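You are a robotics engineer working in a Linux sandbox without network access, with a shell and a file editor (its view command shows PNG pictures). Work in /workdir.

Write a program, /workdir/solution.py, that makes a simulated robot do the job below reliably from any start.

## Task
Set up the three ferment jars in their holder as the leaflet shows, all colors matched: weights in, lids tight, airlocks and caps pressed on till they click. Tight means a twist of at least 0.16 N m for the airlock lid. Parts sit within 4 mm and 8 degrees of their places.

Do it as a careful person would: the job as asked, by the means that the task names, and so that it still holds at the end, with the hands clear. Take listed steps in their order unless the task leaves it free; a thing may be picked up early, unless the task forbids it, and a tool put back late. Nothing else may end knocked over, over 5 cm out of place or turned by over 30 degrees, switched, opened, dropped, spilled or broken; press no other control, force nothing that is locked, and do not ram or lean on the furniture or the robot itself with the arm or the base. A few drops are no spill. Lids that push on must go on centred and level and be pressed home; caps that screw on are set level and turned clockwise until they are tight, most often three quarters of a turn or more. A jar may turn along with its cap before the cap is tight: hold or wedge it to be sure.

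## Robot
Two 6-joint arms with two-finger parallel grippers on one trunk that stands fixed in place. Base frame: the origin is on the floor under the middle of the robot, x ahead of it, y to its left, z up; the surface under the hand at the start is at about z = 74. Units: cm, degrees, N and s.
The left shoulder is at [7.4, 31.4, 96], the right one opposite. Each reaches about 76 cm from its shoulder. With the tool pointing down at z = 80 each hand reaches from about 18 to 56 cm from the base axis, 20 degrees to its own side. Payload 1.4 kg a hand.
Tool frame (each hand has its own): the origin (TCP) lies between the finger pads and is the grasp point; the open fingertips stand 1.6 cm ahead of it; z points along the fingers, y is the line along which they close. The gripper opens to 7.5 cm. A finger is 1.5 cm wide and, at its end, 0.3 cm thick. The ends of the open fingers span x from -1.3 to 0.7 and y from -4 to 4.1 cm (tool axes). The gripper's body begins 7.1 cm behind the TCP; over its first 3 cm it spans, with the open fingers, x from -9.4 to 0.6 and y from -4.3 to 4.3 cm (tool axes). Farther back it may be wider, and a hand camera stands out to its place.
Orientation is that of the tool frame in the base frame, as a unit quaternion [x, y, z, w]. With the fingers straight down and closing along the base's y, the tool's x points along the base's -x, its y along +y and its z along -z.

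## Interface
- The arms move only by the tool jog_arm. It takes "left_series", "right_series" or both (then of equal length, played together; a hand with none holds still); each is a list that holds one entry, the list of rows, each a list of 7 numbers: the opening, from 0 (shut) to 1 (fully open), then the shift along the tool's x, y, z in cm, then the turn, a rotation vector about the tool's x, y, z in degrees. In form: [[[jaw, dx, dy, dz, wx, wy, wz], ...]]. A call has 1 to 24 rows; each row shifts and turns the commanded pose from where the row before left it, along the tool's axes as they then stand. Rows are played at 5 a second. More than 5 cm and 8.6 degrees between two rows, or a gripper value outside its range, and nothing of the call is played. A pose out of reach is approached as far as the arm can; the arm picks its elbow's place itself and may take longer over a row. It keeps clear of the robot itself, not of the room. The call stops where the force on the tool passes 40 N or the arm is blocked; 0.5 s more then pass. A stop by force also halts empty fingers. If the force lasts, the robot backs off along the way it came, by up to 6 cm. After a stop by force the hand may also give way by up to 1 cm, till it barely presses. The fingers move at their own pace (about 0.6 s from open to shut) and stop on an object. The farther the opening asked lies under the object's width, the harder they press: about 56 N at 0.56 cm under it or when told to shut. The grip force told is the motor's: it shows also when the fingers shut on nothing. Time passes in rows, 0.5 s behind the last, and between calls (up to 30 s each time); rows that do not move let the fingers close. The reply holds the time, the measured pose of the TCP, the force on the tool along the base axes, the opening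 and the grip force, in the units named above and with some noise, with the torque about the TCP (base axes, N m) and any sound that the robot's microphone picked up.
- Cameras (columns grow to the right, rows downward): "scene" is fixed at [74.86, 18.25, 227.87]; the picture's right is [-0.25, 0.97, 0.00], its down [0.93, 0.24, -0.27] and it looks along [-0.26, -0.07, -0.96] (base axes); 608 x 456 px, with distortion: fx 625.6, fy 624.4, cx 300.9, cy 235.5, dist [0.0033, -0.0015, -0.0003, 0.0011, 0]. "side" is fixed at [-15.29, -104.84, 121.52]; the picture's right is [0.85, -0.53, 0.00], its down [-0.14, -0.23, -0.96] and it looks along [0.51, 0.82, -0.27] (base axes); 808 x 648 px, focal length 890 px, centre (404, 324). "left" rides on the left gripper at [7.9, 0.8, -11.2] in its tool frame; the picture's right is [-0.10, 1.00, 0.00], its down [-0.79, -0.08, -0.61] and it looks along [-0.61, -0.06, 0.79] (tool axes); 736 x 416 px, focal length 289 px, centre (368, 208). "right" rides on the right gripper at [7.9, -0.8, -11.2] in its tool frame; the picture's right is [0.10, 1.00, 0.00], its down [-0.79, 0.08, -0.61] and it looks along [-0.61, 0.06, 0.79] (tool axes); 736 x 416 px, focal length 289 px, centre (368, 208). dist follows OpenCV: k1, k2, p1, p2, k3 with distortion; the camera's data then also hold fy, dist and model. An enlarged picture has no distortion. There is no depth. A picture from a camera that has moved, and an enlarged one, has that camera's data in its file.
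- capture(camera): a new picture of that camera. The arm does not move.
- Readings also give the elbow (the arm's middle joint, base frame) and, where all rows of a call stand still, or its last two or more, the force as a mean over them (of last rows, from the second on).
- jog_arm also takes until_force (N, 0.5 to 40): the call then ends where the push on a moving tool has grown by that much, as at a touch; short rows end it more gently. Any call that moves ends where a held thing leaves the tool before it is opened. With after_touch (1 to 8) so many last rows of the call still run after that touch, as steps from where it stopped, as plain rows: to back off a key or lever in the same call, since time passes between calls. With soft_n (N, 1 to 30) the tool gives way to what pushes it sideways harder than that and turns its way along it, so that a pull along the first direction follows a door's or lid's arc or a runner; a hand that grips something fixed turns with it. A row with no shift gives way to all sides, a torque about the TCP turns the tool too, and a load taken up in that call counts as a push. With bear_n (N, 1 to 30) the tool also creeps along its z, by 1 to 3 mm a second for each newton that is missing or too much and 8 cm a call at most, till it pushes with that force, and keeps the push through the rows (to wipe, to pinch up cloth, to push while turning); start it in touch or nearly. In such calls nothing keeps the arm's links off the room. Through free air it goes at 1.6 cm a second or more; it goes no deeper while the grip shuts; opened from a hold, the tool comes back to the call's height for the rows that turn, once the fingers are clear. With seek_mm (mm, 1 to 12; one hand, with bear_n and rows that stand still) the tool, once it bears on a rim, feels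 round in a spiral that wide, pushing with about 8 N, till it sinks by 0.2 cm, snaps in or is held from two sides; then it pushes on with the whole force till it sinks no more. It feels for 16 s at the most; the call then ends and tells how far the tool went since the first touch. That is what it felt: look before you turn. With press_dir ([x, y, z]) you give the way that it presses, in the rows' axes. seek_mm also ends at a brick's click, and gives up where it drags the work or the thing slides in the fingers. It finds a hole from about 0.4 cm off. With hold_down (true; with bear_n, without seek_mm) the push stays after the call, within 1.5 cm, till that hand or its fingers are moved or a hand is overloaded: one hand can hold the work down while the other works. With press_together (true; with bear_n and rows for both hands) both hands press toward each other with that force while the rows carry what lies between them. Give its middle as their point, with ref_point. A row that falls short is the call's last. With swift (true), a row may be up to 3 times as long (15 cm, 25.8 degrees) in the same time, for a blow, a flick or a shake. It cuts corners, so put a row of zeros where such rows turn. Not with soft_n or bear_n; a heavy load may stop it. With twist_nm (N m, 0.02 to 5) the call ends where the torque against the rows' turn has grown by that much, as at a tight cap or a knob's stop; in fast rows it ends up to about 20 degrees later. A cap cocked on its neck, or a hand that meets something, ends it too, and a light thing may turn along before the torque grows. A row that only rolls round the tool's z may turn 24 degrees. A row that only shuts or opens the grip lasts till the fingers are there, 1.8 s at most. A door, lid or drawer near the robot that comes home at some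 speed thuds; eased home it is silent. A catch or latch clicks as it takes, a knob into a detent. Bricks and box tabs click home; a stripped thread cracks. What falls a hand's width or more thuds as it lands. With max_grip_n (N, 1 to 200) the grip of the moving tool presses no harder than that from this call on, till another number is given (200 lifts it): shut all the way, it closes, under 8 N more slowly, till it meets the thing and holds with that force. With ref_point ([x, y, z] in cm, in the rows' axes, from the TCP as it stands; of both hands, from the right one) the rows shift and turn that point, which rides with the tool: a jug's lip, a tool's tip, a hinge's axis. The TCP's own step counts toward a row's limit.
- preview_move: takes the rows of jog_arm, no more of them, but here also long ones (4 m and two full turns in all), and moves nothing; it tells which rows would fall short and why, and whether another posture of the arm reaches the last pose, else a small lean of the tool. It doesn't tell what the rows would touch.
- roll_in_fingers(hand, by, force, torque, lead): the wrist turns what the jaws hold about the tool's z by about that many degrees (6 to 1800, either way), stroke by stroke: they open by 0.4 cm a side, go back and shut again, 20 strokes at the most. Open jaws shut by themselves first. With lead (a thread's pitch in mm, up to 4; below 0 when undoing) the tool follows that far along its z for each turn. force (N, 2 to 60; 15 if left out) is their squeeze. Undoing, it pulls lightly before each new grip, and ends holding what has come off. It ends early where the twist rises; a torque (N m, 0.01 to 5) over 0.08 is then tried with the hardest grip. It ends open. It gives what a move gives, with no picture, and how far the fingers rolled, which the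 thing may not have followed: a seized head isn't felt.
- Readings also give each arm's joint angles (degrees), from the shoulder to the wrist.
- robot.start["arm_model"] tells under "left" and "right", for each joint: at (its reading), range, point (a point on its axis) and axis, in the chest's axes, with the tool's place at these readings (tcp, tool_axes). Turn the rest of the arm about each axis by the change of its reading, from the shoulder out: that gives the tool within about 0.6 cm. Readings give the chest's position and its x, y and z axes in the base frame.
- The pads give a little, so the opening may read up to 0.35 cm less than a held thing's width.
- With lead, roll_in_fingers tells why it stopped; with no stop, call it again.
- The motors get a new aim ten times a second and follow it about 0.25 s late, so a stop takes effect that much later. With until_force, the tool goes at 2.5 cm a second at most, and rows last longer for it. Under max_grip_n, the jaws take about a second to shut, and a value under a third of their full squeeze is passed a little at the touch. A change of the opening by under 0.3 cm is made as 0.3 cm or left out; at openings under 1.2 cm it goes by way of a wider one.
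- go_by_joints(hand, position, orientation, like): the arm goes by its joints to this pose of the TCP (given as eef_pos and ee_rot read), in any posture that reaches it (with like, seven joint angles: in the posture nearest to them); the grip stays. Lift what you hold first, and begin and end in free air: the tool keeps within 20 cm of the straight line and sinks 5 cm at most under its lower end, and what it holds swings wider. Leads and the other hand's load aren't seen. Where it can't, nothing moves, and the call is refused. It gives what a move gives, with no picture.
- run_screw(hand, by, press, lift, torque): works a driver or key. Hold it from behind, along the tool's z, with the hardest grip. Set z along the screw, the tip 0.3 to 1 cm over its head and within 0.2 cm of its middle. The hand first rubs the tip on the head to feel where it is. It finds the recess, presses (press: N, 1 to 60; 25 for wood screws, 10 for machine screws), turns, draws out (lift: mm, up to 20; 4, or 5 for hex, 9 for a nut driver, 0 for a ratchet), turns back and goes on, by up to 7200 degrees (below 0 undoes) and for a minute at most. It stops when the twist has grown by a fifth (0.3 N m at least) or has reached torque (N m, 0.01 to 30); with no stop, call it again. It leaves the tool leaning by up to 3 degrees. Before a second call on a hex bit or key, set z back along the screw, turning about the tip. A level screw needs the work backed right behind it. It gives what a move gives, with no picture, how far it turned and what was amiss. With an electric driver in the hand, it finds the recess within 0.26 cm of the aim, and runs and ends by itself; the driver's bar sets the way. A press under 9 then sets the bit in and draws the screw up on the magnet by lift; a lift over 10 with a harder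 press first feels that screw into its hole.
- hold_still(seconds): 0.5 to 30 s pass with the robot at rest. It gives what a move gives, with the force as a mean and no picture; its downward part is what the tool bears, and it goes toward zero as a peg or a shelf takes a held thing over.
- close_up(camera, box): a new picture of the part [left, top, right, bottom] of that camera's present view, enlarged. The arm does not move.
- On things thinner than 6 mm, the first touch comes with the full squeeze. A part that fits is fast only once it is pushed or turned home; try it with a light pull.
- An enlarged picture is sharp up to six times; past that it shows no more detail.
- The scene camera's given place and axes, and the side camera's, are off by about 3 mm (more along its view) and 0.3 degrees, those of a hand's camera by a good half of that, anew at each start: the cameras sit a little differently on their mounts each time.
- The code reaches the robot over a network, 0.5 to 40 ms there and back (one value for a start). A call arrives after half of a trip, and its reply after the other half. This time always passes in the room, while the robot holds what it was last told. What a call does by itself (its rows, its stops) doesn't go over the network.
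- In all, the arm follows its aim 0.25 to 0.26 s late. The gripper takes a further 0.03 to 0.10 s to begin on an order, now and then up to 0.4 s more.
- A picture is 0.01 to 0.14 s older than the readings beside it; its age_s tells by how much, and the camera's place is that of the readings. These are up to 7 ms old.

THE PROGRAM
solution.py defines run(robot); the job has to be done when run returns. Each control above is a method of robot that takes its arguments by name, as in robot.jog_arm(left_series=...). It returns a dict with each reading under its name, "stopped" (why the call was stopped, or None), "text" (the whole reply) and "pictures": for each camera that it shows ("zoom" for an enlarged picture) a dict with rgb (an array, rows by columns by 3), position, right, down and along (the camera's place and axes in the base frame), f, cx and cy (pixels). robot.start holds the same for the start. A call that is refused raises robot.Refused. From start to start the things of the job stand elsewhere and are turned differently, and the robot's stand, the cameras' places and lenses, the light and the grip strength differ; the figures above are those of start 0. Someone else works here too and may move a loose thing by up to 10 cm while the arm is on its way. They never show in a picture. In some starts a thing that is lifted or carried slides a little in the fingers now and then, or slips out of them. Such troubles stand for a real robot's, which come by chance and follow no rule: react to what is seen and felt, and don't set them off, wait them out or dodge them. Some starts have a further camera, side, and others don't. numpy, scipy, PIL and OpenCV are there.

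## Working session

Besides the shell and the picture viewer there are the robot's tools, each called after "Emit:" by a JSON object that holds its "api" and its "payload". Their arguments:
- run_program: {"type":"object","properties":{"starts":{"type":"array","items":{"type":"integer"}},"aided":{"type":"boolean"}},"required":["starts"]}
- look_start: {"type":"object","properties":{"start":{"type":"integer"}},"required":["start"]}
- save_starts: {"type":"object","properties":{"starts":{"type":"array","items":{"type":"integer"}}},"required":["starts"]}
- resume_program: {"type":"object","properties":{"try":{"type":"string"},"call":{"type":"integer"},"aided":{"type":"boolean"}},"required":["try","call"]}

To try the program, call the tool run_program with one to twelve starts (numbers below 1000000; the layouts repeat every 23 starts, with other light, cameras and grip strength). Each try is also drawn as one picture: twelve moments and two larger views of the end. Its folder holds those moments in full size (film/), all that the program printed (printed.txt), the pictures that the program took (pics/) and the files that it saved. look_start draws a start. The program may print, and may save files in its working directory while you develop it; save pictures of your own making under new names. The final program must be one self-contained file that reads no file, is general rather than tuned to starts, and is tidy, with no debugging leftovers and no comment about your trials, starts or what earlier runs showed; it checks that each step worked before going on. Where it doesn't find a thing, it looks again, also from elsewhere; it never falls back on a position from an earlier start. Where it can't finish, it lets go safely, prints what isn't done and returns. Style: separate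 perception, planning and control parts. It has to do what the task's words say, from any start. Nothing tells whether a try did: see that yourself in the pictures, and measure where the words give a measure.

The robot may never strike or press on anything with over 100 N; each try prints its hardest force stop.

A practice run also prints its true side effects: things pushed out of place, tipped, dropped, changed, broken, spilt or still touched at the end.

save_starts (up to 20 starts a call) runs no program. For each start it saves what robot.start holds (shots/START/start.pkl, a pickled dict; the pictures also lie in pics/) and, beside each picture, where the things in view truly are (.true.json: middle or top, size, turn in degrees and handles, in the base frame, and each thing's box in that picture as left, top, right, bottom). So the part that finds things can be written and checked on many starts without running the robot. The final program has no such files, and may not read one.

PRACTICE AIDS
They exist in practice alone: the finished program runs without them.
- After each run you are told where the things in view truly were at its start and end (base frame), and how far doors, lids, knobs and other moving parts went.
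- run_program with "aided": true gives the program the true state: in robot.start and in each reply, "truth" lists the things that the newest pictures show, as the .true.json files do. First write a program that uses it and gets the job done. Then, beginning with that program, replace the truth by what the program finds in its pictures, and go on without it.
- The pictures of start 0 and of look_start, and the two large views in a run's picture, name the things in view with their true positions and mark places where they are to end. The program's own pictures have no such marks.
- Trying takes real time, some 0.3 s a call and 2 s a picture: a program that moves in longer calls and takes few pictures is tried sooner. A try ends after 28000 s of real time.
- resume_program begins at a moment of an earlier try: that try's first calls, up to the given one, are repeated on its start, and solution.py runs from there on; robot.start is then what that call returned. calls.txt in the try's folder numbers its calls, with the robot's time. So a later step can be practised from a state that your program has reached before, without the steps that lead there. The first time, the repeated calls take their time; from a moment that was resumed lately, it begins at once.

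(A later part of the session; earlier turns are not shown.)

```bash
cd /workdir && ./L 017_start27 0 999 'look|CHECK|post_sp' | grep -n -B4 -A8 "PRINT" | cut -c1-170 | head -70; echo; ./L 017_start35 0 999 'CHECK|post_sp' | grep -A22 "HOLD orange lid" | head -24 | cut -c1-170
```

```text
17-[114 150s] confirm purple jar est [0. 0. 0.02] lean 0.2 TRUE [0.02 0.1 -0.] tilt 0/0
18-[114 150s] HOLD green jar left h9.8 t28 at [56.7 44.25 74.86]
19-[124 169s] shut green jar w 5.00 grip 33.1 est-true [0.18 -0.09 0.03] tilt 0/0
20-[127 173s] ODD jog_arm {'stopped': 'stopped in row 4 (left hand): the held thing left the tool; the comman'}
21:[127 173s] PRINT green jar: stopped in row 4 (left hand): the held thing left the tool; the commanded pose is now the measured one
22-[133 179s] SURVEY missing ['green jar']
23-[151 202s] HOLD green jar left h9.8 t28 at [56.13 43.8 74.74]
24-[160 218s] shut green jar w 5.04 grip 33.5 est-true [-0.15 0.11 0.01] tilt 1/0
25-[168 231s] line_up est [-0.3 0.22 3.18] lean 0.8 TRUE [-0.21 0.23 3.1] tilt 0/0
26-[173 235s] line_up est [0.27 -0.25 1.43] lean 0.4 TRUE [0.39 -0.07 1.6] tilt 0/0
27-[179 240s] line_up est [-0.06 0.21 2.15] lean 0.5 TRUE [0.09 0.13 2.] tilt 0/0
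28-[185 245s] line_up est [0.05 0.03 1.74] lean 0.2 TRUE [0.19 -0.07 1.6] tilt 1/0
29-[192 251s] lower h=0.09 lateral [-0.22 -0.03] F [0.8 -0.2 3.]
--
60-[358 462s] HOLD orange lid left h1.1 t55 at [61.2 13.86 84.5]
61-[367 478s] shut orange lid w 5.64 grip 36.6 est-true [-0.2 0.41 -0.02] tilt 1/0
62-[369 482s] ODD jog_arm {'stopped': 'stopped in row 9 (left hand): the torque grew by the amount asked; the'}
63-[369 482s] twist 50 of 120 stiff True tq [-0.01 -0.07 -0.12] F [-1.8 0.7 -1.1] w 5.64
64:[375 490s] PRINT orange lid: the fingers closed to 2.1 cm on the orange lid
65-[378 493s] HOLD orange lid left h1.1 t50 at [61.11 13.83 84.39]
66:[387 503s] PRINT orange lid: the fingers closed to 2.1 cm on the orange lid
67-[389 505s] HOLD orange lid left h1.1 t55 at [61.27 13.91 84.43]
68-[398 514s] shut orange lid w 5.68 grip 36.5 est-true [-0.24 0.28 0.05] tilt 1/0
69-[400 520s] twist 119 of 120 stiff False tq [-0.06 -0.03 0.09] F [-7. -0.3 1.] w 5.68
70-[406 530s] shut orange lid w 5.68 grip 33.7 est-true [-0.31 0.29 -0.02] tilt 0/0
71-[408 538s] twist 120 of 120 stiff False tq [0. -0.09 0.06] F [-1.7 -0.5 1.2] w 5.68
72-[414 547s] shut orange lid w 5.68 grip 36.5 est-true [-0.37 0.14 -0.09] tilt 0/0
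73-[416 554s] twist 120 of 120 stiff False tq [0. -0.17 0.08] F [-7.2 -1.4 1.5] w 5.68
74-[422 564s] shut orange lid w 5.60 grip 36.5 est-true [-0.32 0.3 -0.15] tilt 1/0
75-[424 567s] ODD jog_arm {'stopped': 'stopped in row 2 (left hand): the held thing left the tool; the comman'}
76:[424 567s] PRINT orange lid: stopped in row 2 (left hand): the held thing left the tool; the commanded pose is now the measured one
77-[430 573s] SURVEY missing ['orange lid']
78-[448 598s] SURVEY missing ['orange lid']
79-[469 627s] SURVEY missing ['orange lid']
80-[486 652s] SURVEY missing ['orange lid']
81:[507 681s] PRINT orange lid: not found: orange lid
82-[507 681s] SURVEY missing ['orange lid']
83-[524 706s] SURVEY missing ['orange lid']
84-[545 735s] SURVEY missing ['orange lid']
85-[562 758s] SURVEY missing ['orange lid']
86:[583 788s] PRINT orange lid: not found: orange lid
87-[583 788s] SURVEY missing ['orange lid']
88-[600 812s] SURVEY missing ['orange lid']
89-[621 841s] SURVEY missing ['orange lid']
90-[638 865s] SURVEY missing ['orange lid']
91:[659 894s] PRINT orange lid: not found: orange lid
92-[659 894s] SURVEY missing ['orange lid']
93-[676 918s] SURVEY missing ['orange lid']
94-[697 946s] SURVEY missing ['orange lid']
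95-[714 971s] SURVEY missing ['orange lid']
96:[735 1001s] PRINT orange lid: not found: orange lid
97-[735 1001s] SURVEY missing ['orange lid']
98-[752 1025s] SURVEY missing ['orange lid']
99-[773 1054s] SURVEY missing ['orange lid']
100-[790 1079s] SURVEY missing ['orange lid']
101:[811 1108s] PRINT orange lid: not found: orange lid
102:[811 1108s] PRINT Giving up the orange lid could not be fitted
103:[811 1108s] PRINT Not done: green lid, purple lid, orange lid, green airlock, purple airlock, orange airlock, green cap, purple cap, orange cap.

[252 343s] HOLD orange lid right h1.1 t40 at [53.81 -22.02 74.95]
[255 356s] look 117 follow_boards holder x1 score 0.63 len 181 surp 4.1 [-0.02 -0.16 0.1] [0.2 0.2 0.2]
[255 356s] look 118 follow_boards parts tray x1 score 0.56 len 45 surp 6.6 [-0.17 -0.36 0.09] [-0.2 0.1 0.1]
[256 356s] look 119 inspect lid x1 score 0.22 len 25 surp 6.4 [0.22 0.79 0.34] [-1.8 1.6 -0.1]
[256 356s] look 120 inspect lid x1 score 0.24 len 25 surp 6.3 [0.87 0.01 0.83] [-6. -3.2 0.1]
[261 366s] PRINT orange lid: the fingers closed to 0.0 cm on the orange lid
[264 370s] HOLD orange lid right h1.1 t40 at [53.99 -21.28 75.29]
[266 371s] look 121 follow_boards holder x1 score 0.57 len 106 surp 7.3 [-0.17 0.21 0.26] [0.4 0. 0.4]
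[266 371s] look 122 follow_boards parts tray x1 score 0.56 len 39 surp 5.7 [-0.11 0.21 0.12] [-0.1 -0. 0.1]
[267 371s] look 123 inspect lid x1 score 0.16 len 28 surp 7.4 [0.28 0.15 0.5] [-0.1 -6.5 0.5]
[267 371s] look 124 inspect lid x1 score 0.21 len 25 surp 10.0 [1.39 -0.55 0.84] [8.2 1.8 -0.4]
[270 379s] PRINT orange lid: the fingers closed to 0.0 cm on the orange lid
[273 383s] HOLD orange lid right h1.1 t40 at [55.34 -21.64 76.13]
[275 384s] look 125 follow_boards holder x1 score 0.60 len 93 surp 2.9 [-0.05 0.01 0.18] [0.3 -0. 0.3]
[276 384s] look 126 inspect lid x1 score 0.19 len 25 surp 6.9 [0.66 -0.36 0.29] [5.2 2.1 -0.2]
[276 384s] look 127 inspect lid x1 score 0.23 len 24 surp 6.5 [1.12 -0.41 0.35] [6.6 9.6 0.3]
[280 393s] PRINT orange lid: the fingers closed to 0.0 cm on the orange lid
[283 397s] HOLD orange lid right h1.1 t40 at [56.25 -21.9 76.53]
[285 398s] look 128 follow_boards holder x1 score 0.55 len 93 surp 4.4 [0.08 -0.03 0.2] [0.3 -0.2 0.]
[285 398s] look 129 follow_boards parts tray x1 score 0.69 len 38 surp 6.6 [0.17 -0.15 0.18] [-0.1 -0.1 -0.3]
[286 398s] look 130 inspect lid x1 score 0.21 len 24 surp 11.0 [1. -0.44 0.42] [0.6 3.2 0.5]
[286 398s] look 131 inspect lid x1 score 0.22 len 23 surp 9.3 [1.57 -0.51 0.35] [1.4 11.4 1.8]
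[290 407s] PRINT orange lid: the fingers closed to 0.0 cm on the orange lid
[293 410s] HOLD orange lid right h1.1 t40 at [57.18 -22.33 76.97]
```

```bash
cd /workdir && ./L 017_start27 340 426 'CHECK|follow_b' | cut -c1-150; sed -n 360,376p runs/017_start27/calls.txt | cut -c1-260; ls runs/017_start27/film runs/017_start27/pics | head -30
```

```text
[340 447s] look 162 view_seat jar x1 score 0.49 len 40 surp 2.8 [-0.21 -0.14 0.07] [0.2 -0.2 -0.1]
[341 447s] look 163 view_seat jar x1 score 0.61 len 51 surp 0.5 [-0.16 -0.01 0.1] [-0. -0. 0.]
[341 447s] look 164 measure_held lid x2 score 0.56 len 30 surp 0.1 [0.02 -0.01 -0.] [0.1 -0. -0.]
[341 447s] line_up est [0.1 0.12 1.81] lean 1.1 TRUE [0.1 0.1 1.9] tilt 1/0
[348 453s] look 165 view_seat jar x1 score 0.48 len 40 surp 1.3 [-0.17 -0.01 0.03] [0.1 -0.3 0.1]
[349 453s] look 166 view_seat jar x1 score 0.63 len 50 surp 0.5 [-0.14 -0.01 0.1] [-0. -0.1 0.1]
[349 453s] look 167 measure_held lid x2 score 0.52 len 30 surp 0.2 [-0.03 -0. -0.01] [0.3 -0.6 -0.]
[349 453s] line_up est [0.02 0.01 1.55] lean 1.0 TRUE [0. 0. 1.6] tilt 1/0
[353 457s] lower h=-0.05 lateral [0.04 0.01] F [-0.3 -0.3 3.7]
[354 457s] look 168 view_seat jar x1 score 0.53 len 43 surp 0.9 [-0.12 0.03 0.02] [0.2 0.4 -0.1]
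[355 457s] look 169 view_seat jar x1 score 0.65 len 47 surp 0.8 [-0.03 -0.03 0.13] [0. 0.2 0.1]
[355 457s] look 170 measure_held lid x2 score 0.57 len 29 surp 0.5 [0.05 0.01 0.01] [-0.1 1.6 0.]
[355 457s] line_up est [0.04 -0.01 0.52] lean 0.4 TRUE [0. 0. 0.6] tilt 1/1
[358 462s] HOLD orange lid left h1.1 t55 at [61.2 13.86 84.5]
[362 471s] look 172 inspect lid x1 score 0.59 len 24 surp 0.3 [0.05 0.01 -0.02] [0.4 -0.6 0.]
[367 478s] shut orange lid w 5.64 grip 36.6 est-true [-0.2 0.41 -0.02] tilt 1/0
[369 482s] ODD jog_arm {'stopped': 'stopped in row 9 (left hand): the torque grew by the amount asked; the'}
[369 482s] twist 50 of 120 stiff True tq [-0.01 -0.07 -0.12] F [-1.8 0.7 -1.1] w 5.64
[375 490s] PRINT orange lid: the fingers closed to 2.1 cm on the orange lid
[378 493s] HOLD orange lid left h1.1 t50 at [61.11 13.83 84.39]
[381 495s] look 175 inspect lid x1 score 0.56 len 24 surp 1.0 [0.13 0.02 0.03] [1. 0.4 0.]
[387 503s] PRINT orange lid: the fingers closed to 2.1 cm on the orange lid
[389 505s] HOLD orange lid left h1.1 t55 at [61.27 13.91 84.43]
[392 506s] look 177 inspect lid x1 score 0.61 len 23 surp 0.5 [-0.02 -0.13 0.03] [0.4 -0.2 0.]
[398 514s] shut orange lid w 5.68 grip 36.5 est-true [-0.24 0.28 0.05] tilt 1/0
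[400 520s] twist 119 of 120 stiff False tq [-0.06 -0.03 0.09] F [-7. -0.3 1.] w 5.68
[406 530s] shut orange lid w 5.68 grip 33.7 est-true [-0.31 0.29 -0.02] tilt 0/0
[408 538s] twist 120 of 120 stiff False tq [0. -0.09 0.06] F [-1.7 -0.5 1.2] w 5.68
[414 547s] shut orange lid w 5.68 grip 36.5 est-true [-0.37 0.14 -0.09] tilt 0/0
[416 554s] twist 120 of 120 stiff False tq [0. -0.17 0.08] F [-7.2 -1.4 1.5] w 5.68
[422 564s] shut orange lid w 5.60 grip 36.5 est-true [-0.32 0.3 -0.15] tilt 1/0
[424 567s] ODD jog_arm {'stopped': 'stopped in row 2 (left hand): the held thing left the tool; the comman'}
[424 567s] PRINT orange lid: stopped in row 2 (left hand): the held thing left the tool; the commanded pose is now the measured one
360 471.2 s jog_arm
361 471.2 s capture
362 471.7 s close_up
363 473.3 s jog_arm
364 474.1 s jog_arm
365 475.2 s jog_arm
366 475.9 s jog_arm
367 477.5 s jog_arm
368 478.4 s jog_arm
369 481.6 s jog_arm
370 482.6 s jog_arm
371 483.7 s jog_arm
372 485.9 s jog_arm
373 486.6 s jog_arm
374 487.4 s jog_arm
375 489.9 s jog_arm
376 490.8 s jog_arm
runs/017_start27/film:
00_0s.png
01_64s.png
02_96s.png
03_125s.png
04_177s.png
05_251s.png
06_361s.png
07_503s.png
08_692s.png
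09_812s.png
10_952s.png
11_1108s.png

runs/017_start27/pics:
000_left.json
000_left.png
000_right.json
000_right.png
000_scene.json
000_scene.png
000_side.json
000_side.png
002_zoom.json
002_zoom.png
003_zoom.json
003_zoom.png
004_zoom.json
004_zoom.png
006_left.json
```

```bash
cd /workdir; wc -l src/*.py; cat build.sh; cat src/h_skills.py
```

```text
    91 src/a_head.py
   294 src/b_shapes.py
   208 src/c_vision.py
   209 src/d_detect.py
   475 src/e_model.py
   166 src/f_plan.py
   271 src/f_tasks.py
   220 src/g_control.py
   314 src/h_skills.py
   116 src/i_job.py
  2364 total
cd /workdir; cat src/*.py > lib.py


# ======================================================================================
# Control: the skills of the hands
# ======================================================================================

SEARCH = ((0, 0), (0, 0), (0.15, 0), (-0.15, 0), (0, 0.15), (0, -0.15))     # where a part is tried, from its seat
TURNING_GRIP, PRESSING_GRIP = 40, 200
SNUG_TWIST, TIGHT_TWIST = 0.15, 0.25    # N m; the task asks for 0.16
THREAD_LENGTH = 570 * DEG               # about the turn that takes a lid from its rest to its seat
PUSHES = (13, 19, 25, 31)


def hand_for(arm, seat):
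    """The hand's pose that brings the held part to a seat with the least turn."""
    part = arm.held
    R = rot(turn_between(part.T[:3, 2], seat[:3, 2])) @ part.T[:3, :3]
    if part.kind == 'jar':
        R = rot(seat[:3, 2] * wrap(heading(seat[:3, 0]) - heading(R[:, 0]), np.pi / 2)) @ R
    return pose(seat[:3, 3], R) @ inv(part.local)


def misfit(T, seat):
    """How far a part at T is beside a seat and above it, and how many degrees it leans."""
    offset = apply(inv(seat), T[:3, 3])
    return np.linalg.norm(offset[:2]), offset[2], angle_between(T[:3, 2], seat[:3, 2]) / DEG


class Skills:
    """Takes, carries and fits parts, and raises Trouble where a step's check fails."""

    def __init__(self, arms, world, eyes):
        self.arms, self.world, self.eyes = arms, world, eyes
        self.spotter = None     # the free arm, while it looks at a seat from the side

    # ---- getting about

    def other(self, arm):
        return self.arms[arm is self.arms[0]]

    def go(self, arm, goal):
        """Takes a hand, with what it holds, to a pose by a clear route."""
        points = HAND_POINTS.at(max(arm.width, arm.opening))
        if arm.held:
            points = np.vstack([points, apply(arm.held.local, arm.held.shape.skin[::5])])
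        route = plan_route(arm, goal, points, self.world.known([arm.held]) + [self.other(arm)])
        if route is None:
            raise Trouble(f'the {arm.name} arm has no clear route')
        arm.travel(route)

    def park(self, arm):
        goal = polar_pose(arm, *PARKING)
        if np.linalg.norm(goal[:3, 3] - arm.T[:3, 3]) > 4:
            self.go(arm, goal)

    def make_room_for(self, arm):
        self.spotter = None
        self.park(self.other(arm))

    def post_spotter(self, arm, part):
        """Has the free hand look at a part's seat from the side, if it can get to such a place."""
        if self.spotter is None:
            spotter, below = self.other(arm), self.world.below(part)
            radius = min(part.shape.radius, below.shape.radius)
            points = np.vstack([outline(SPECS[part.kind].travel + z, radius, count=8) for z in (-4 * (part.kind != 'jar'), -1, 0, 1)])
            goal = plan_lookout(spotter, arm, apply(self.world.seat(part), points), self.world.known([part, below]))
            if goal is not None:
                spotter.opening = spotter.OPEN
                self.go(spotter, goal)
                self.eyes.watch(spotter)
                self.spotter = spotter

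    # ---- taking and letting go

    def take_hold(self, arm, part, grip, goal, squeeze):
        """Looks at a part from close by, and shuts the fingers on it at about this pose of the hand."""
        self.make_room_for(arm)
        arm.opening = widest_opening(goal, grip.width, self.world.known([part]))
        self.go(arm, shifted(goal, LOOK_BACK * way_out(goal)))
        thought = apply(part.T, part.shape.middle)
        if not self.eyes.watch(arm) and part.seated:
            raise Trouble('the holder has moved')
        if part.local is None or np.linalg.norm(apply(part.T, part.shape.middle) - thought) > 1.5:
            raise Trouble(f'the {part} has moved')
        fit = self.eyes.inspect(arm, part)
        if fit.score < 0.2:
            part.lose()
            raise Trouble(f'the {part} is not where it was')
        part.T = fit.T
        things, poses = self.world.known([part]), part.T @ grip.offsets
        turns = np.array([np.linalg.norm(difference(T, goal)[3:]) for T in poses])
        goal = best_pose(arm, poses[turns <= (turns.min() if part.seated else 25 * DEG)], grip.width + 1.2, things, 1.5)[1]
        if goal is None:
            raise Trouble(f'the {part} needs another grasp')
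        arm.opening = widest_opening(goal, grip.width, things)
        for back in (2.2, 0):
            stop = shifted(goal, back * way_out(goal))
            arm.line(stop, 0.9)
            arm.settle(stop, apply(stop, PINCH), 0.12, 0.2 + 0.1 * back, 1.0, 1 if back else 2)
        self.shut(arm, part, grip, squeeze)

    def shut(self, arm, part, grip, squeeze):
        arm.set_opening(0, squeeze)
        if abs(arm.width - grip.width) > 0.55:
            raise Trouble(f'the fingers closed to {arm.width:.1f} cm on the {part}')
        part.attach(arm)
        part.local[1, 3] -= apply(part.local, grip.height * UP)[1]
        arm.held, arm.grip = part, grip

    def pick(self, arm, part, grip):
        spec = SPECS[part.kind]
        self.take_hold(arm, part, grip, best_grasp(arm, grip, part.T, self.world.known([part]))[1], spec.squeeze)
        arm.bear(spec.weight, 1)
        arm.line(shifted(arm.T, 2.3 * UP), 0.8)
        self.check_hold(arm)

    def check_hold(self, arm):
        if not arm.holds():
            raise Trouble(f'the {arm.held} has left the hand')

    def open_hand(self, arm, opening):
        arm.bear(0.0)
        if arm.held:
            arm.held.attach(self.world.holder if arm.held.seated else None)
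            arm.held = None
        arm.set_opening(min(opening, arm.OPEN))

    def release(self, arm):
        """Opens the fingers where they are and draws the hand back."""
        self.open_hand(arm, arm.width + 1.3)
        for back in (LOOK_BACK, 3.0, 1.5):
            stop = shifted(arm.T, back * way_out(arm.T))
            if np.isfinite(arm.strain(stop)):
                return arm.line(stop, 1.0)

    def lower(self, arm, goal):
        """Lowers the held part till it rests. Gives how far above the goal that is."""
        arm.line(shifted(goal, -0.5 * UP), 0.45, free=False)
        arm.bear(-1.5, 1)
        return arm.T[2, 3] - goal[2, 3]

    def remeasure(self, arm, shots, slide):
        self.check_hold(arm)
        fit = self.eyes.measure_held(shots, arm, slide)
        if fit.score < 0.3:
            fit = max(fit, self.eyes.measure_held(shots, arm, 0.8), key=lambda fit: fit.merit)
        arm.held.T = fit.T

    def set_down(self, arm, spot):
        """Puts the held part on the table."""
        part = arm.held
        self.make_room_for(arm)
        goal = best_pose(arm, spot @ spins(part.kind) @ inv(part.local), arm.grip.width + 1.2, self.world.known([part]), 2.5)[1]
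        if goal is None:
            raise Trouble(f'the {part} cannot be set down there')
        self.go(arm, shifted(goal, 1.5 * UP))
        self.eyes.watch(arm)
        self.remeasure(arm, [self.eyes.shoot(arm, apply(part.T, 1.2 * part.shape.corners))], 0.3)
        self.lower(arm, hand_for(arm, spot))
        self.release(arm)
        part.T = self.eyes.inspect(arm, part).T

    # ---- bringing a part into its seat

    def line_up(self, arm, slide):
        """Measures the held part and the thing below it in the same pictures. Gives the part's seat."""
        shots, seat = self.eyes.view_seat(arm.held, arm, self.spotter)
        self.remeasure(arm, shots, slide)
        return seat

    def hover(self, arm, seat, nudge):
        """Brings the held part to just above the rim, nudged aside by that much. Gives the seat as seen from there."""
        part, spec = arm.held, SPECS[arm.held.kind]
        for _ in range(3):
            goal = shifted(hand_for(arm, seat), nudge + spec.travel * UP)
            if goal[2, 3] > arm.T[2, 3] - 1.2:
                arm.line(shifted(arm.T, (goal[2, 3] - arm.T[2, 3] + 1.6) * UP), 0.6, load=spec.weight)
            arm.line(shifted(goal, UP), 0.6)
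            arm.descend(shifted(goal, 0.4 * UP), part.T[:3, 3])
            seat = self.line_up(arm, 0.12)
            aside, height, lean = misfit(part.T, shifted(seat, nudge))
            if aside < 0.17 and height > spec.travel + 0.1 and lean < 2.5:
                break
        return seat

    def insert(self, arm):
        """Lowers the held part into its seat, trying again and nearby if it comes to rest on the rim."""
        part, spec = arm.held, SPECS[arm.held.kind]
        self.make_room_for(arm)
        offsets = spins(part.kind) @ inv(part.local)
        _, goal, drop = best_release(arm, part.kind, offsets, arm.grip.width, self.world.seat(part), self.world.known([part]))
        if goal is None:
            raise BadHold(f'the {part} cannot be fitted as it is held')
        self.go(arm, shifted(goal, (spec.travel + 1.6 - drop) * UP))
        if not self.eyes.watch(arm):
            raise Trouble('the holder has moved')
        self.post_spotter(arm, part)
        seat = self.line_up(arm, 0.3)
        for x, y in SEARCH:
            seat = self.hover(arm, seat, (x, y, 0))
            goal = shifted(hand_for(arm, seat), (x, y, 0))
            arm.descend(shifted(goal, (spec.travel - 0.3) * UP), part.T[:3, 3])
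            height = self.lower(arm, shifted(goal, (drop + spec.rest) * UP)) + drop + spec.rest
            part.seated = height < spec.travel - 0.35
            if spec.rest or not part.seated:
                seat = self.line_up(arm, 0.25)
                aside, height, lean = misfit(part.T, seat)
                part.seated = aside < 0.3 and height < (spec.rest + spec.travel) / 2 and lean < 5
            if part.seated:
                return
        raise BadHold(f'the {part} does not go in')

    def confirm(self, arm, part, fastened):
        """Looks from two sides at a part that has been let go at its seat, and notes how it sits."""
        spec = SPECS[part.kind]
        self.world.put_in_seat(part, fastened)
        part.fitted = False
        self.eyes.watch(arm)
        self.post_spotter(arm, part)
        shots, seat = self.eyes.view_seat(part, arm, self.spotter)
        part.attach(None)
        part.T = shifted(seat, UP * (0 if fastened else spec.rest))
        fit = self.eyes.measure(shots, part, pose_doubt(part, part.T, 0.25, 0.4, 4, 3))
        aside, height, lean = misfit(fit.T, seat)
        if fit.score < 0.2:
            part.lose()
            raise Trouble(f'the {part} does not show in its place')
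        if aside > 0.45 or height > spec.rest + 0.4 or lean > 7:
            part.T, part.seated = fit.T, False
            raise Trouble(f'the {part} is {aside:.1f} cm beside its seat, {height:.1f} above it and leans by {lean:.0f} degrees')
        self.world.put_in_seat(part, fastened and height < 0.35)

    # ---- fastening

    def press(self, arm):
        """Presses the held part down, harder and harder. Tells if it clicked."""
        clicks = arm.clicks
        arm.set_opening(0, PRESSING_GRIP)
        with contextlib.suppress(Stopped):
            for force in np.unique(np.minimum(PUSHES, arm.hardest_push(arm.T))):
                if arm.clicks == clicks:
                    arm.push(force)
        return arm.clicks > clicks

    def twist(self, arm, centre, arc, step, torque):
        """Turns the held lid clockwise till the twist has grown by torque. Gives the turn, and if that ended it."""
        start, stiff = arm.T, False
        arm.bear(-3.0)
        poses = np.array([turned(start, -angle * UP, centre) for angle in np.linspace(0, arc, int(arc / step - 0.01) + 2)[1:]])
        try:
            arm.follow(arm.joints_for(poses), free=False, twist_nm=torque)
        except Stopped as stop:
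            if 'torque' not in str(stop):
                raise
            stiff = True
        return wrap(difference(start, arm.T)[5] - arc / 2) + arc / 2, stiff

    def screw(self, arm, arc):
        """Turns the held lid stroke by stroke, each that long. Tells if it has come tight."""
        lid, grip, start = arm.held, arm.grip, arm.T
        centre, total, snug = lid.T[:3, 3], 0.0, False
        for _ in range(int(2 * THREAD_LENGTH / arc) + 2):
            stroke = (min(arc, 40 * DEG), 2 * DEG, TIGHT_TWIST) if snug else (arc, 7.5 * DEG, SNUG_TWIST)
            turn, stiff = self.twist(arm, centre, *stroke)
            if snug and stiff:
                return True
            total, snug = total + turn, stiff
            self.open_hand(arm, 7.3)
            goal = shifted(start, -min(total / THREAD_LENGTH, 1) * SPECS['lid'].rest * UP)
            angles = np.linspace(max(turn, 0), 0, int(abs(turn) / (7.5 * DEG)) + 2)[1:]
            arm.follow(arm.joints_for(np.array([turned(goal, -angle * UP, centre) for angle in angles])))
            arm.settle(goal, apply(arm.T, PINCH), 0.12, 0.2, 1.5, 2)
            self.shut(arm, lid, grip, TURNING_GRIP)
        return False

    def fasten(self, part):
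        """Screws or presses a seated part home, from a new hold where need be, lets go and checks it."""
        arm = part.base if part.base in self.arms else None
        if arm and part.kind == 'lid':
            self.release(arm)
            self.world.put_in_seat(part, False)
            arm = None
        if arm is None:
            plan, squeeze = (plan_turn, TURNING_GRIP) if part.kind == 'lid' else (plan_press, SPECS[part.kind].squeeze)
            hold = plan(self.arms, part, self.world.known([part]))
            if hold.arm is None:
                raise Trouble(f'no hand can get hold of the {part}')
            arm = hold.arm
            self.take_hold(arm, part, hold.grip, hold.T, squeeze)
        fastened = self.screw(arm, hold.arc) if part.kind == 'lid' else not SPECS[part.kind].rest or self.press(arm)
        self.release(arm)
        self.confirm(arm, part, fastened)
        if not part.fitted:
            raise Trouble(f'the {part} is not yet home')

    # ---- after trouble

    def withdraw(self, arm):
        """Gets a hand clear of its work. It keeps what it carries."""
        if arm.held and not arm.holds():
            arm.held.lose()
            arm.held = None
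        if arm.held and not arm.held.seated:
            goal = shifted(arm.T, 2 * UP)
            if np.isfinite(arm.strain(goal)):
                arm.line(goal, 0.8, load=SPECS[arm.held.kind].weight)
        else:
            self.release(arm)

    def put_away(self, arm):
        """Sets the held part down on the nearest free spot, if there is one."""
        spot = plan_set_down(arm, self.world.known([arm.held]))
        if spot is not None:
            self.set_down(arm, spot)
```

```bash
cd /workdir; cat src/i_job.py; cat src/g_control.py
```

```text
# ======================================================================================
# The job
# ======================================================================================

ATTEMPTS = 8
SURVEYS = ({'left': ((18, 37, 100, 20), (-8, 32, 97, 3), (-30, 38, 100, 20)),
            'right': ((2, 37, 100, 20), (-12, 32, 97, 3), (-30, 38, 100, 20))},
           {'left': ((35, 34, 99, 10), (5, 44, 100, 15), (-20, 46, 100, 25), (-45, 32, 99, 5)),
            'right': ((20, 34, 99, 10), (-5, 44, 100, 15), (-25, 46, 100, 25), (-45, 32, 99, 5))})


class Job:
    """Fits the parts in the leaflet's order: all jars, then the weights, the lids, the airlocks and the caps."""

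    def __init__(self, robot):
        self.world = World()
        calibration = Calibration(self.world.boards)
        self.arms = [Arm(robot, name, calibration) for name in ('left', 'right')]
        self.eyes = Eyes(robot, self.world, calibration, self.arms)
        self.skills = Skills(self.arms, self.world, self.eyes)

    def survey(self, places):
        """Looks over the whole table with the fixed camera and with each free hand."""
        free = [arm for arm in self.arms if not arm.held]
        self.skills.spotter = None
        for arm in free:
            self.skills.park(arm)
        shots = self.eyes.overview() + [self.eyes.shoot(arm) for arm in self.arms if arm.held]
        for arm in free if len(free) == len(self.arms) else ():
            arm.opening = 0.5
            for place in places[arm.name]:
                self.skills.go(arm, polar_pose(arm, *place))
                shots.append(self.eyes.shoot(arm))
            self.skills.park(arm)
        self.eyes.make_out(shots)

    def find(self, things):
        """Makes sure that the places of these things are known."""
        for places in (*SURVEYS, *SURVEYS):
            if any(thing.local is None for thing in things):
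                self.survey(places)
        missing = [str(thing) for thing in things if thing.local is None]
        if missing:
            raise Trouble(f'not found: {", ".join(missing)}')

    def advance(self, part):
        """Takes a part as far as one grasp goes: into its seat and home, or to a spot for a better grasp."""
        world, skills = self.world, self.skills
        if not part.seated and part.base is None:
            move = plan_move(self.arms, part, world.seat(part), world.known([part]))
            if move.arm is None:
                part.lose()
                raise Trouble(f'no hand can take the {part}')
            skills.pick(move.arm, part, move.grip)
            if move.spot is not None:
                return skills.set_down(move.arm, move.spot)
        if not part.seated:
            skills.insert(part.base)
        skills.fasten(part)

    def recover(self, part, trouble):
        """Gets the hands clear, and brings the world up to date."""
        for arm in self.arms:
            if arm.held or arm.opening == 0 or isinstance(trouble, Stopped):
                self.skills.withdraw(arm)
        if isinstance(trouble, BadHold) and part.base in self.arms:
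            self.skills.put_away(part.base)
        if 'holder' in str(trouble):
            self.survey(SURVEYS[0])

    def fit(self, part):
        trouble = None
        for _ in range(ATTEMPTS):
            try:
                if trouble:
                    self.recover(part, trouble)
                self.find([self.world.holder, part])
                trouble = None
                self.advance(part)
            except Trouble as new:
                print(f'{part}: {new}')
                trouble = new
            if part.fitted:
                return
        raise Trouble(f'the {part} could not be fitted')

    def work(self):
        for parts in self.world.parts.values():
            while todo := [part for part in parts if not part.fitted]:
                self.find([self.world.holder, *todo])
                self.fit(plan_next(self.arms, self.world, todo))

    def finish(self):
        """Leaves the hands empty and clear, and tells what is not done."""
        for arm in self.arms:
            for step in (self.skills.withdraw, self.skills.put_away, self.skills.release):
                if arm.held:
                    with contextlib.suppress(Trouble):
                        step(arm)
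        for arm in self.arms:
            with contextlib.suppress(Trouble):
                self.skills.park(arm)
        undone = [str(part) for parts in self.world.parts.values() for part in parts if not part.fitted]
        print(f'Not done: {", ".join(undone)}.' if undone else 'All three jars are set up.')


def run(robot):
    job = Job(robot)
    try:
        job.work()
    except Trouble as trouble:
        print(f'Giving up: {trouble}.')
    finally:
        job.finish()


# ======================================================================================
# Control: one arm, with soft joints that stick
# ======================================================================================

class Trouble(Exception):
    """A step did not go as meant."""


class Stopped(Trouble):
    """The robot cut a move short."""


class BadHold(Trouble):
    """A part has to be put down and taken anew."""


class Arm:
    """Drives an arm through the angles that its joints aim at, and tells where its hand truly is."""

    STIFFNESS = np.array([7500, 7000, 7000, 1300, 1300, 1300.0])        # N cm per radian
    FRICTION = np.radians([0.18, 0.62, 0.22, 0.38, 0.42, 0.33])         # how far a joint trails its aim
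    SCATTER = np.radians([0.09, 0.12, 0.1, 0.13, 0.13, 0.13])           # how well it makes a small step
    OPEN = 7.5

    def __init__(self, robot, name, calibration):
        self.robot, self.name, self.errors = robot, name, calibration.errors[name]
        self.chain = Chain(robot.start['arm_model'][name], np.array(robot.start['chest position']))
        self.clicks = 0
        self.read(robot.start)
        self.aim = self.q.copy()
        self.lead = np.array([-self.FRICTION, self.FRICTION])
        self.opening = self.width
        self.load = 0.0
        self.held, self.grip = None, None
        self.lens = robot.start['pictures'][name]
        self.mount = inv(self.chain.forward(self.q)) @ View(self.lens).camera

    def read(self, reply):
        def get(key):
            return np.array(reply[f'{self.name}_{key}'], float)

        self.q = np.radians(get('joint angles'))[self.chain.real]
        self.locate(pose(get('eef_pos'), Rotation.from_quat(get('ee_rot')).as_matrix()))
        self.width = float(get('width'))
        self.force = get('mean force' if f'{self.name}_mean force' in reply else 'ft_force')
        self.torque = get('ft_torque')
        self.clicks += any(sound in str(reply.get('heard')) for sound in ('snap', 'click'))
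        self.reply = reply

    def locate(self, reading):
        """Refines the joint angles by a reading of the tool's pose."""
        weight = 1 / np.r_[[0.012] * 3, [0.05 * DEG] * 3]
        J = self.chain.jacobian(self.q) * weight[:, None]
        gap = difference(reading, self.chain.forward(self.q)) * weight
        self.q = self.q + np.linalg.solve(J.T @ J + np.eye(6) / (0.04 * DEG) ** 2, J.T @ gap)

    # ---- where the hand truly is

    def _corrections(self):
        e = self.errors
        return shifted(turned(np.eye(4), e[9:12], self.chain.points[0]), e[6:9]), pose(e[12:15], rot(e[15:]))

    def pose_at(self, q):
        base, tool = self._corrections()
        return base @ self.chain.forward(q + self.errors[:6]) @ tool

    def joints_for(self, T):
        base, tool = self._corrections()
        return self.chain.inverse(inv(base) @ T @ inv(tool)) - self.errors[:6]

    @property
    def T(self):
        return self.pose_at(self.q)

    def sensitivity(self, q):
        """How the hand's true pose changes with each of the arm's errors."""
        T = self.pose_at(q)
        return np.c_[self.chain.jacobian(q), transport(T[:3, 3] - self.chain.points[0]),
                     np.kron(np.eye(2), T[:3, :3])]

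    @property
    def shape(self):
        return gripper_shape(round(self.width, 1))

    def holds(self):
        return self.width > self.grip.width - 0.7

    def skeleton(self, T):
        """Points along the links and out to the camera, with the hand at T."""
        joints = self.chain.frames(self.joints_for(T))[1]
        line = np.vstack([joints[1:5], T[:3, 3], apply(T, self.mount[:3, 3])])
        return np.linspace(line[:-1], line[1:], 6).reshape(-1, 3)

    def strain(self, T):
        return self.chain.strain(self.joints_for(T))

    def hardest_push(self, T):
        """How hard the hand at T can push down before it lags its aim so far that it counts as blocked."""
        q = self.joints_for(T)
        return 21 / np.linalg.norm(self.chain.jacobian(q)[:3] @ self.give(UP, q=q))

    # ---- motion

    def give(self, force, point=None, torque=(0, 0, 0), q=None):
        """How far the joints must aim beyond their angles for the hand to exert this force and torque."""
        J = self.chain.jacobian(self.q if q is None else q, point)
        return J.T @ np.r_[force, np.multiply(torque, 100)] / self.STIFFNESS

    def play(self, aims, **options):
        """Sends these aims, one row each, and more where they lie far apart."""
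        rows, before = [], self.chain.forward(self.aim)
        for aim in aims:
            d = difference(self.chain.forward(aim), before)
            count = int(max(np.linalg.norm(d[:3]) / 4.4, np.linalg.norm(d[3:]) / (7.8 * DEG))) + 1
            for after in self.chain.forward(np.linspace(self.aim, aim, count + 1)[1:]):
                step = inv(before) @ after
                rows.append([float(np.clip(self.opening / self.OPEN, 0, 1)), *step[:3, 3].tolist(),
                             *(rotvec(step) / DEG).tolist()])
                before = after
            self.aim = np.array(aim)
        for first in range(0, len(rows), 24):
            self.read(self.robot.jog_arm(**{f'{self.name}_series': [rows[first:first + 24]]}, **options))
            if self.reply['stopped']:
                self.aim, self.load = self.q.copy(), 0.0
                raise Stopped(self.reply['stopped'])

    def follow(self, path, load=None, free=True, **options):
        """Takes the joints through these angles, each led by as much as friction and load hold it back.

        load is the weight that the hand is to bear by the end; below zero, it presses down.
        """
        loads = np.linspace(self.load, self.load if load is None else load, len(path) + 1)[1:]
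        aims, before, sense = [], self.q, np.zeros(6, int)
        lead = self.aim - self.q - self.give(UP * self.load)
        lead = np.clip(lead, *self.lead)
        for q, self.load in zip(path, loads):
            moves = np.abs(q - before) > 0.04 * DEG
            sense = np.where(moves, np.sign(q - before), sense).astype(int)
            lead = np.where(moves, self.lead[(sense > 0).astype(int), range(6)], lead)
            before = np.where(moves, q, before)
            aims.append(q + lead + self.give(UP * self.load, q=q))
        self.play(aims, **options)
        if free:
            miss = np.clip(path[-1] - self.q, -self.FRICTION, self.FRICTION) * (sense != 0)
            self.lead += np.where([sense < 0, sense > 0], 0.6, 0.15) * miss
            middle = self.lead.mean(0)
            half = np.clip(self.lead[1] - middle, 0.6 * self.FRICTION, 1.7 * self.FRICTION)
            self.lead = np.array([middle - half, middle + half])

    def travel(self, path, step=3.5):
        """Follows a long path of joint angles at an even pace, with a gentle start and end."""
        path = np.vstack([self.q, path])
        poses = self.chain.forward(path)
        steps = np.array([difference(b, a) for a, b in zip(poses, poses[1:])])
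        length = np.maximum(np.linalg.norm(steps[:, :3], axis=1) / step, np.linalg.norm(steps[:, 3:], axis=1) / (7 * DEG))
        along = np.r_[0, np.cumsum(length + 1e-6)]
        pace = np.r_[0.4, 0.8, np.ones(max(0, int(along[-1] - 1.3))), 0.7, 0.3]
        at = np.cumsum(pace) / pace.sum() * along[-1]
        self.follow(np.array([np.interp(at, along, joint) for joint in path.T]).T)

    def line(self, goal, step=1.2, **options):
        """Moves the hand straight to a pose."""
        path = self.joints_for(straight(self.T, goal, step, 6 * DEG))
        if not np.isfinite(path).all():
            raise Trouble(f'the {self.name} arm cannot reach there')
        self.follow(path, **options)

    def settle(self, goal, point=None, across=0.05, height=0.2, turn=0.7, tries=6):
        """Nudges the fewest joints till a point that rides with the hand is within these bounds of its goal."""
        local = np.zeros(3) if point is None else apply(inv(self.T), point)
        weight = 1 / np.r_[across, across, height, [turn * DEG] * 3]
        for _ in range(tries):
            T = self.T
            gap = np.r_[apply(goal, local) - apply(T, local), difference(goal, T)[3:]] * weight
            if np.abs(gap).max() < 1:
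                return True
            J = self.chain.jacobian(self.q, apply(T, local)) * weight[:, None]
            options = []
            for used in map(np.array, itertools.product((0, 1), repeat=6)):
                A = J * used
                step = np.linalg.solve(A.T @ A + np.eye(6) / (3 * DEG) ** 2, A.T @ gap)
                cost = ((gap - A @ step) ** 2).sum() + 0.5 * ((A * self.SCATTER) ** 2).sum()
                options.append((cost if used.any() else np.inf, step))
            self.follow([self.q + min(options, key=lambda option: option[0])[1]])
        return False

    def descend(self, goal, point):
        """Sinks to a pose in small steps, and keeps a point that rides with the hand right over its place there."""
        local = apply(inv(self.T), point)
        target = apply(goal, local)
        sense = np.sign(self.aim[0] - self.q[0] - self.lead[:, 0].mean())
        for _ in range(int((point[2] - target[2]) / 0.3) + 3):
            point = apply(self.T, local)
            if point[2] < target[2] + 0.12:
                break
            J = self.chain.jacobian(self.q, point)
            outward = np.cross(J[3:, 1], UP)
            swing, ahead, rise = np.linalg.solve(np.column_stack([J[:3, 0], outward, UP]), target - point)
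            step = np.linalg.solve(J, np.r_[0.7 * ahead * outward + max(-0.3, rise - 0.05) * UP, 0, 0, 0])
            if np.linalg.norm(swing * J[:3, 0]) > 0.04:
                step[0] = 0.9 * swing + 0.7 * (np.sign(swing) - sense) * self.FRICTION[0]
                sense = np.sign(swing)
            self.play([self.aim + step])

    def bear(self, load, rows=2):
        """Stays in place and bears this weight; below zero, it presses down."""
        self.follow([self.q] * rows, load, False)

    def push(self, force):
        """Pushes straight down with this force for a moment, and eases off again."""
        self.load = -2.0
        loads = np.r_[-force * np.array([0.25, 0.5, 0.7, 0.85, 1, 1, 1, 1, 0.8, 0.6, 0.4, 0.2]), self.load]
        self.play([self.q + self.give(load * UP) for load in loads])

    def set_opening(self, opening, force=None):
        """Moves the fingers while the arm stands still."""
        self.opening = opening
        self.play([self.aim] * 2, **({} if force is None else {'max_grip_n': force}))
```

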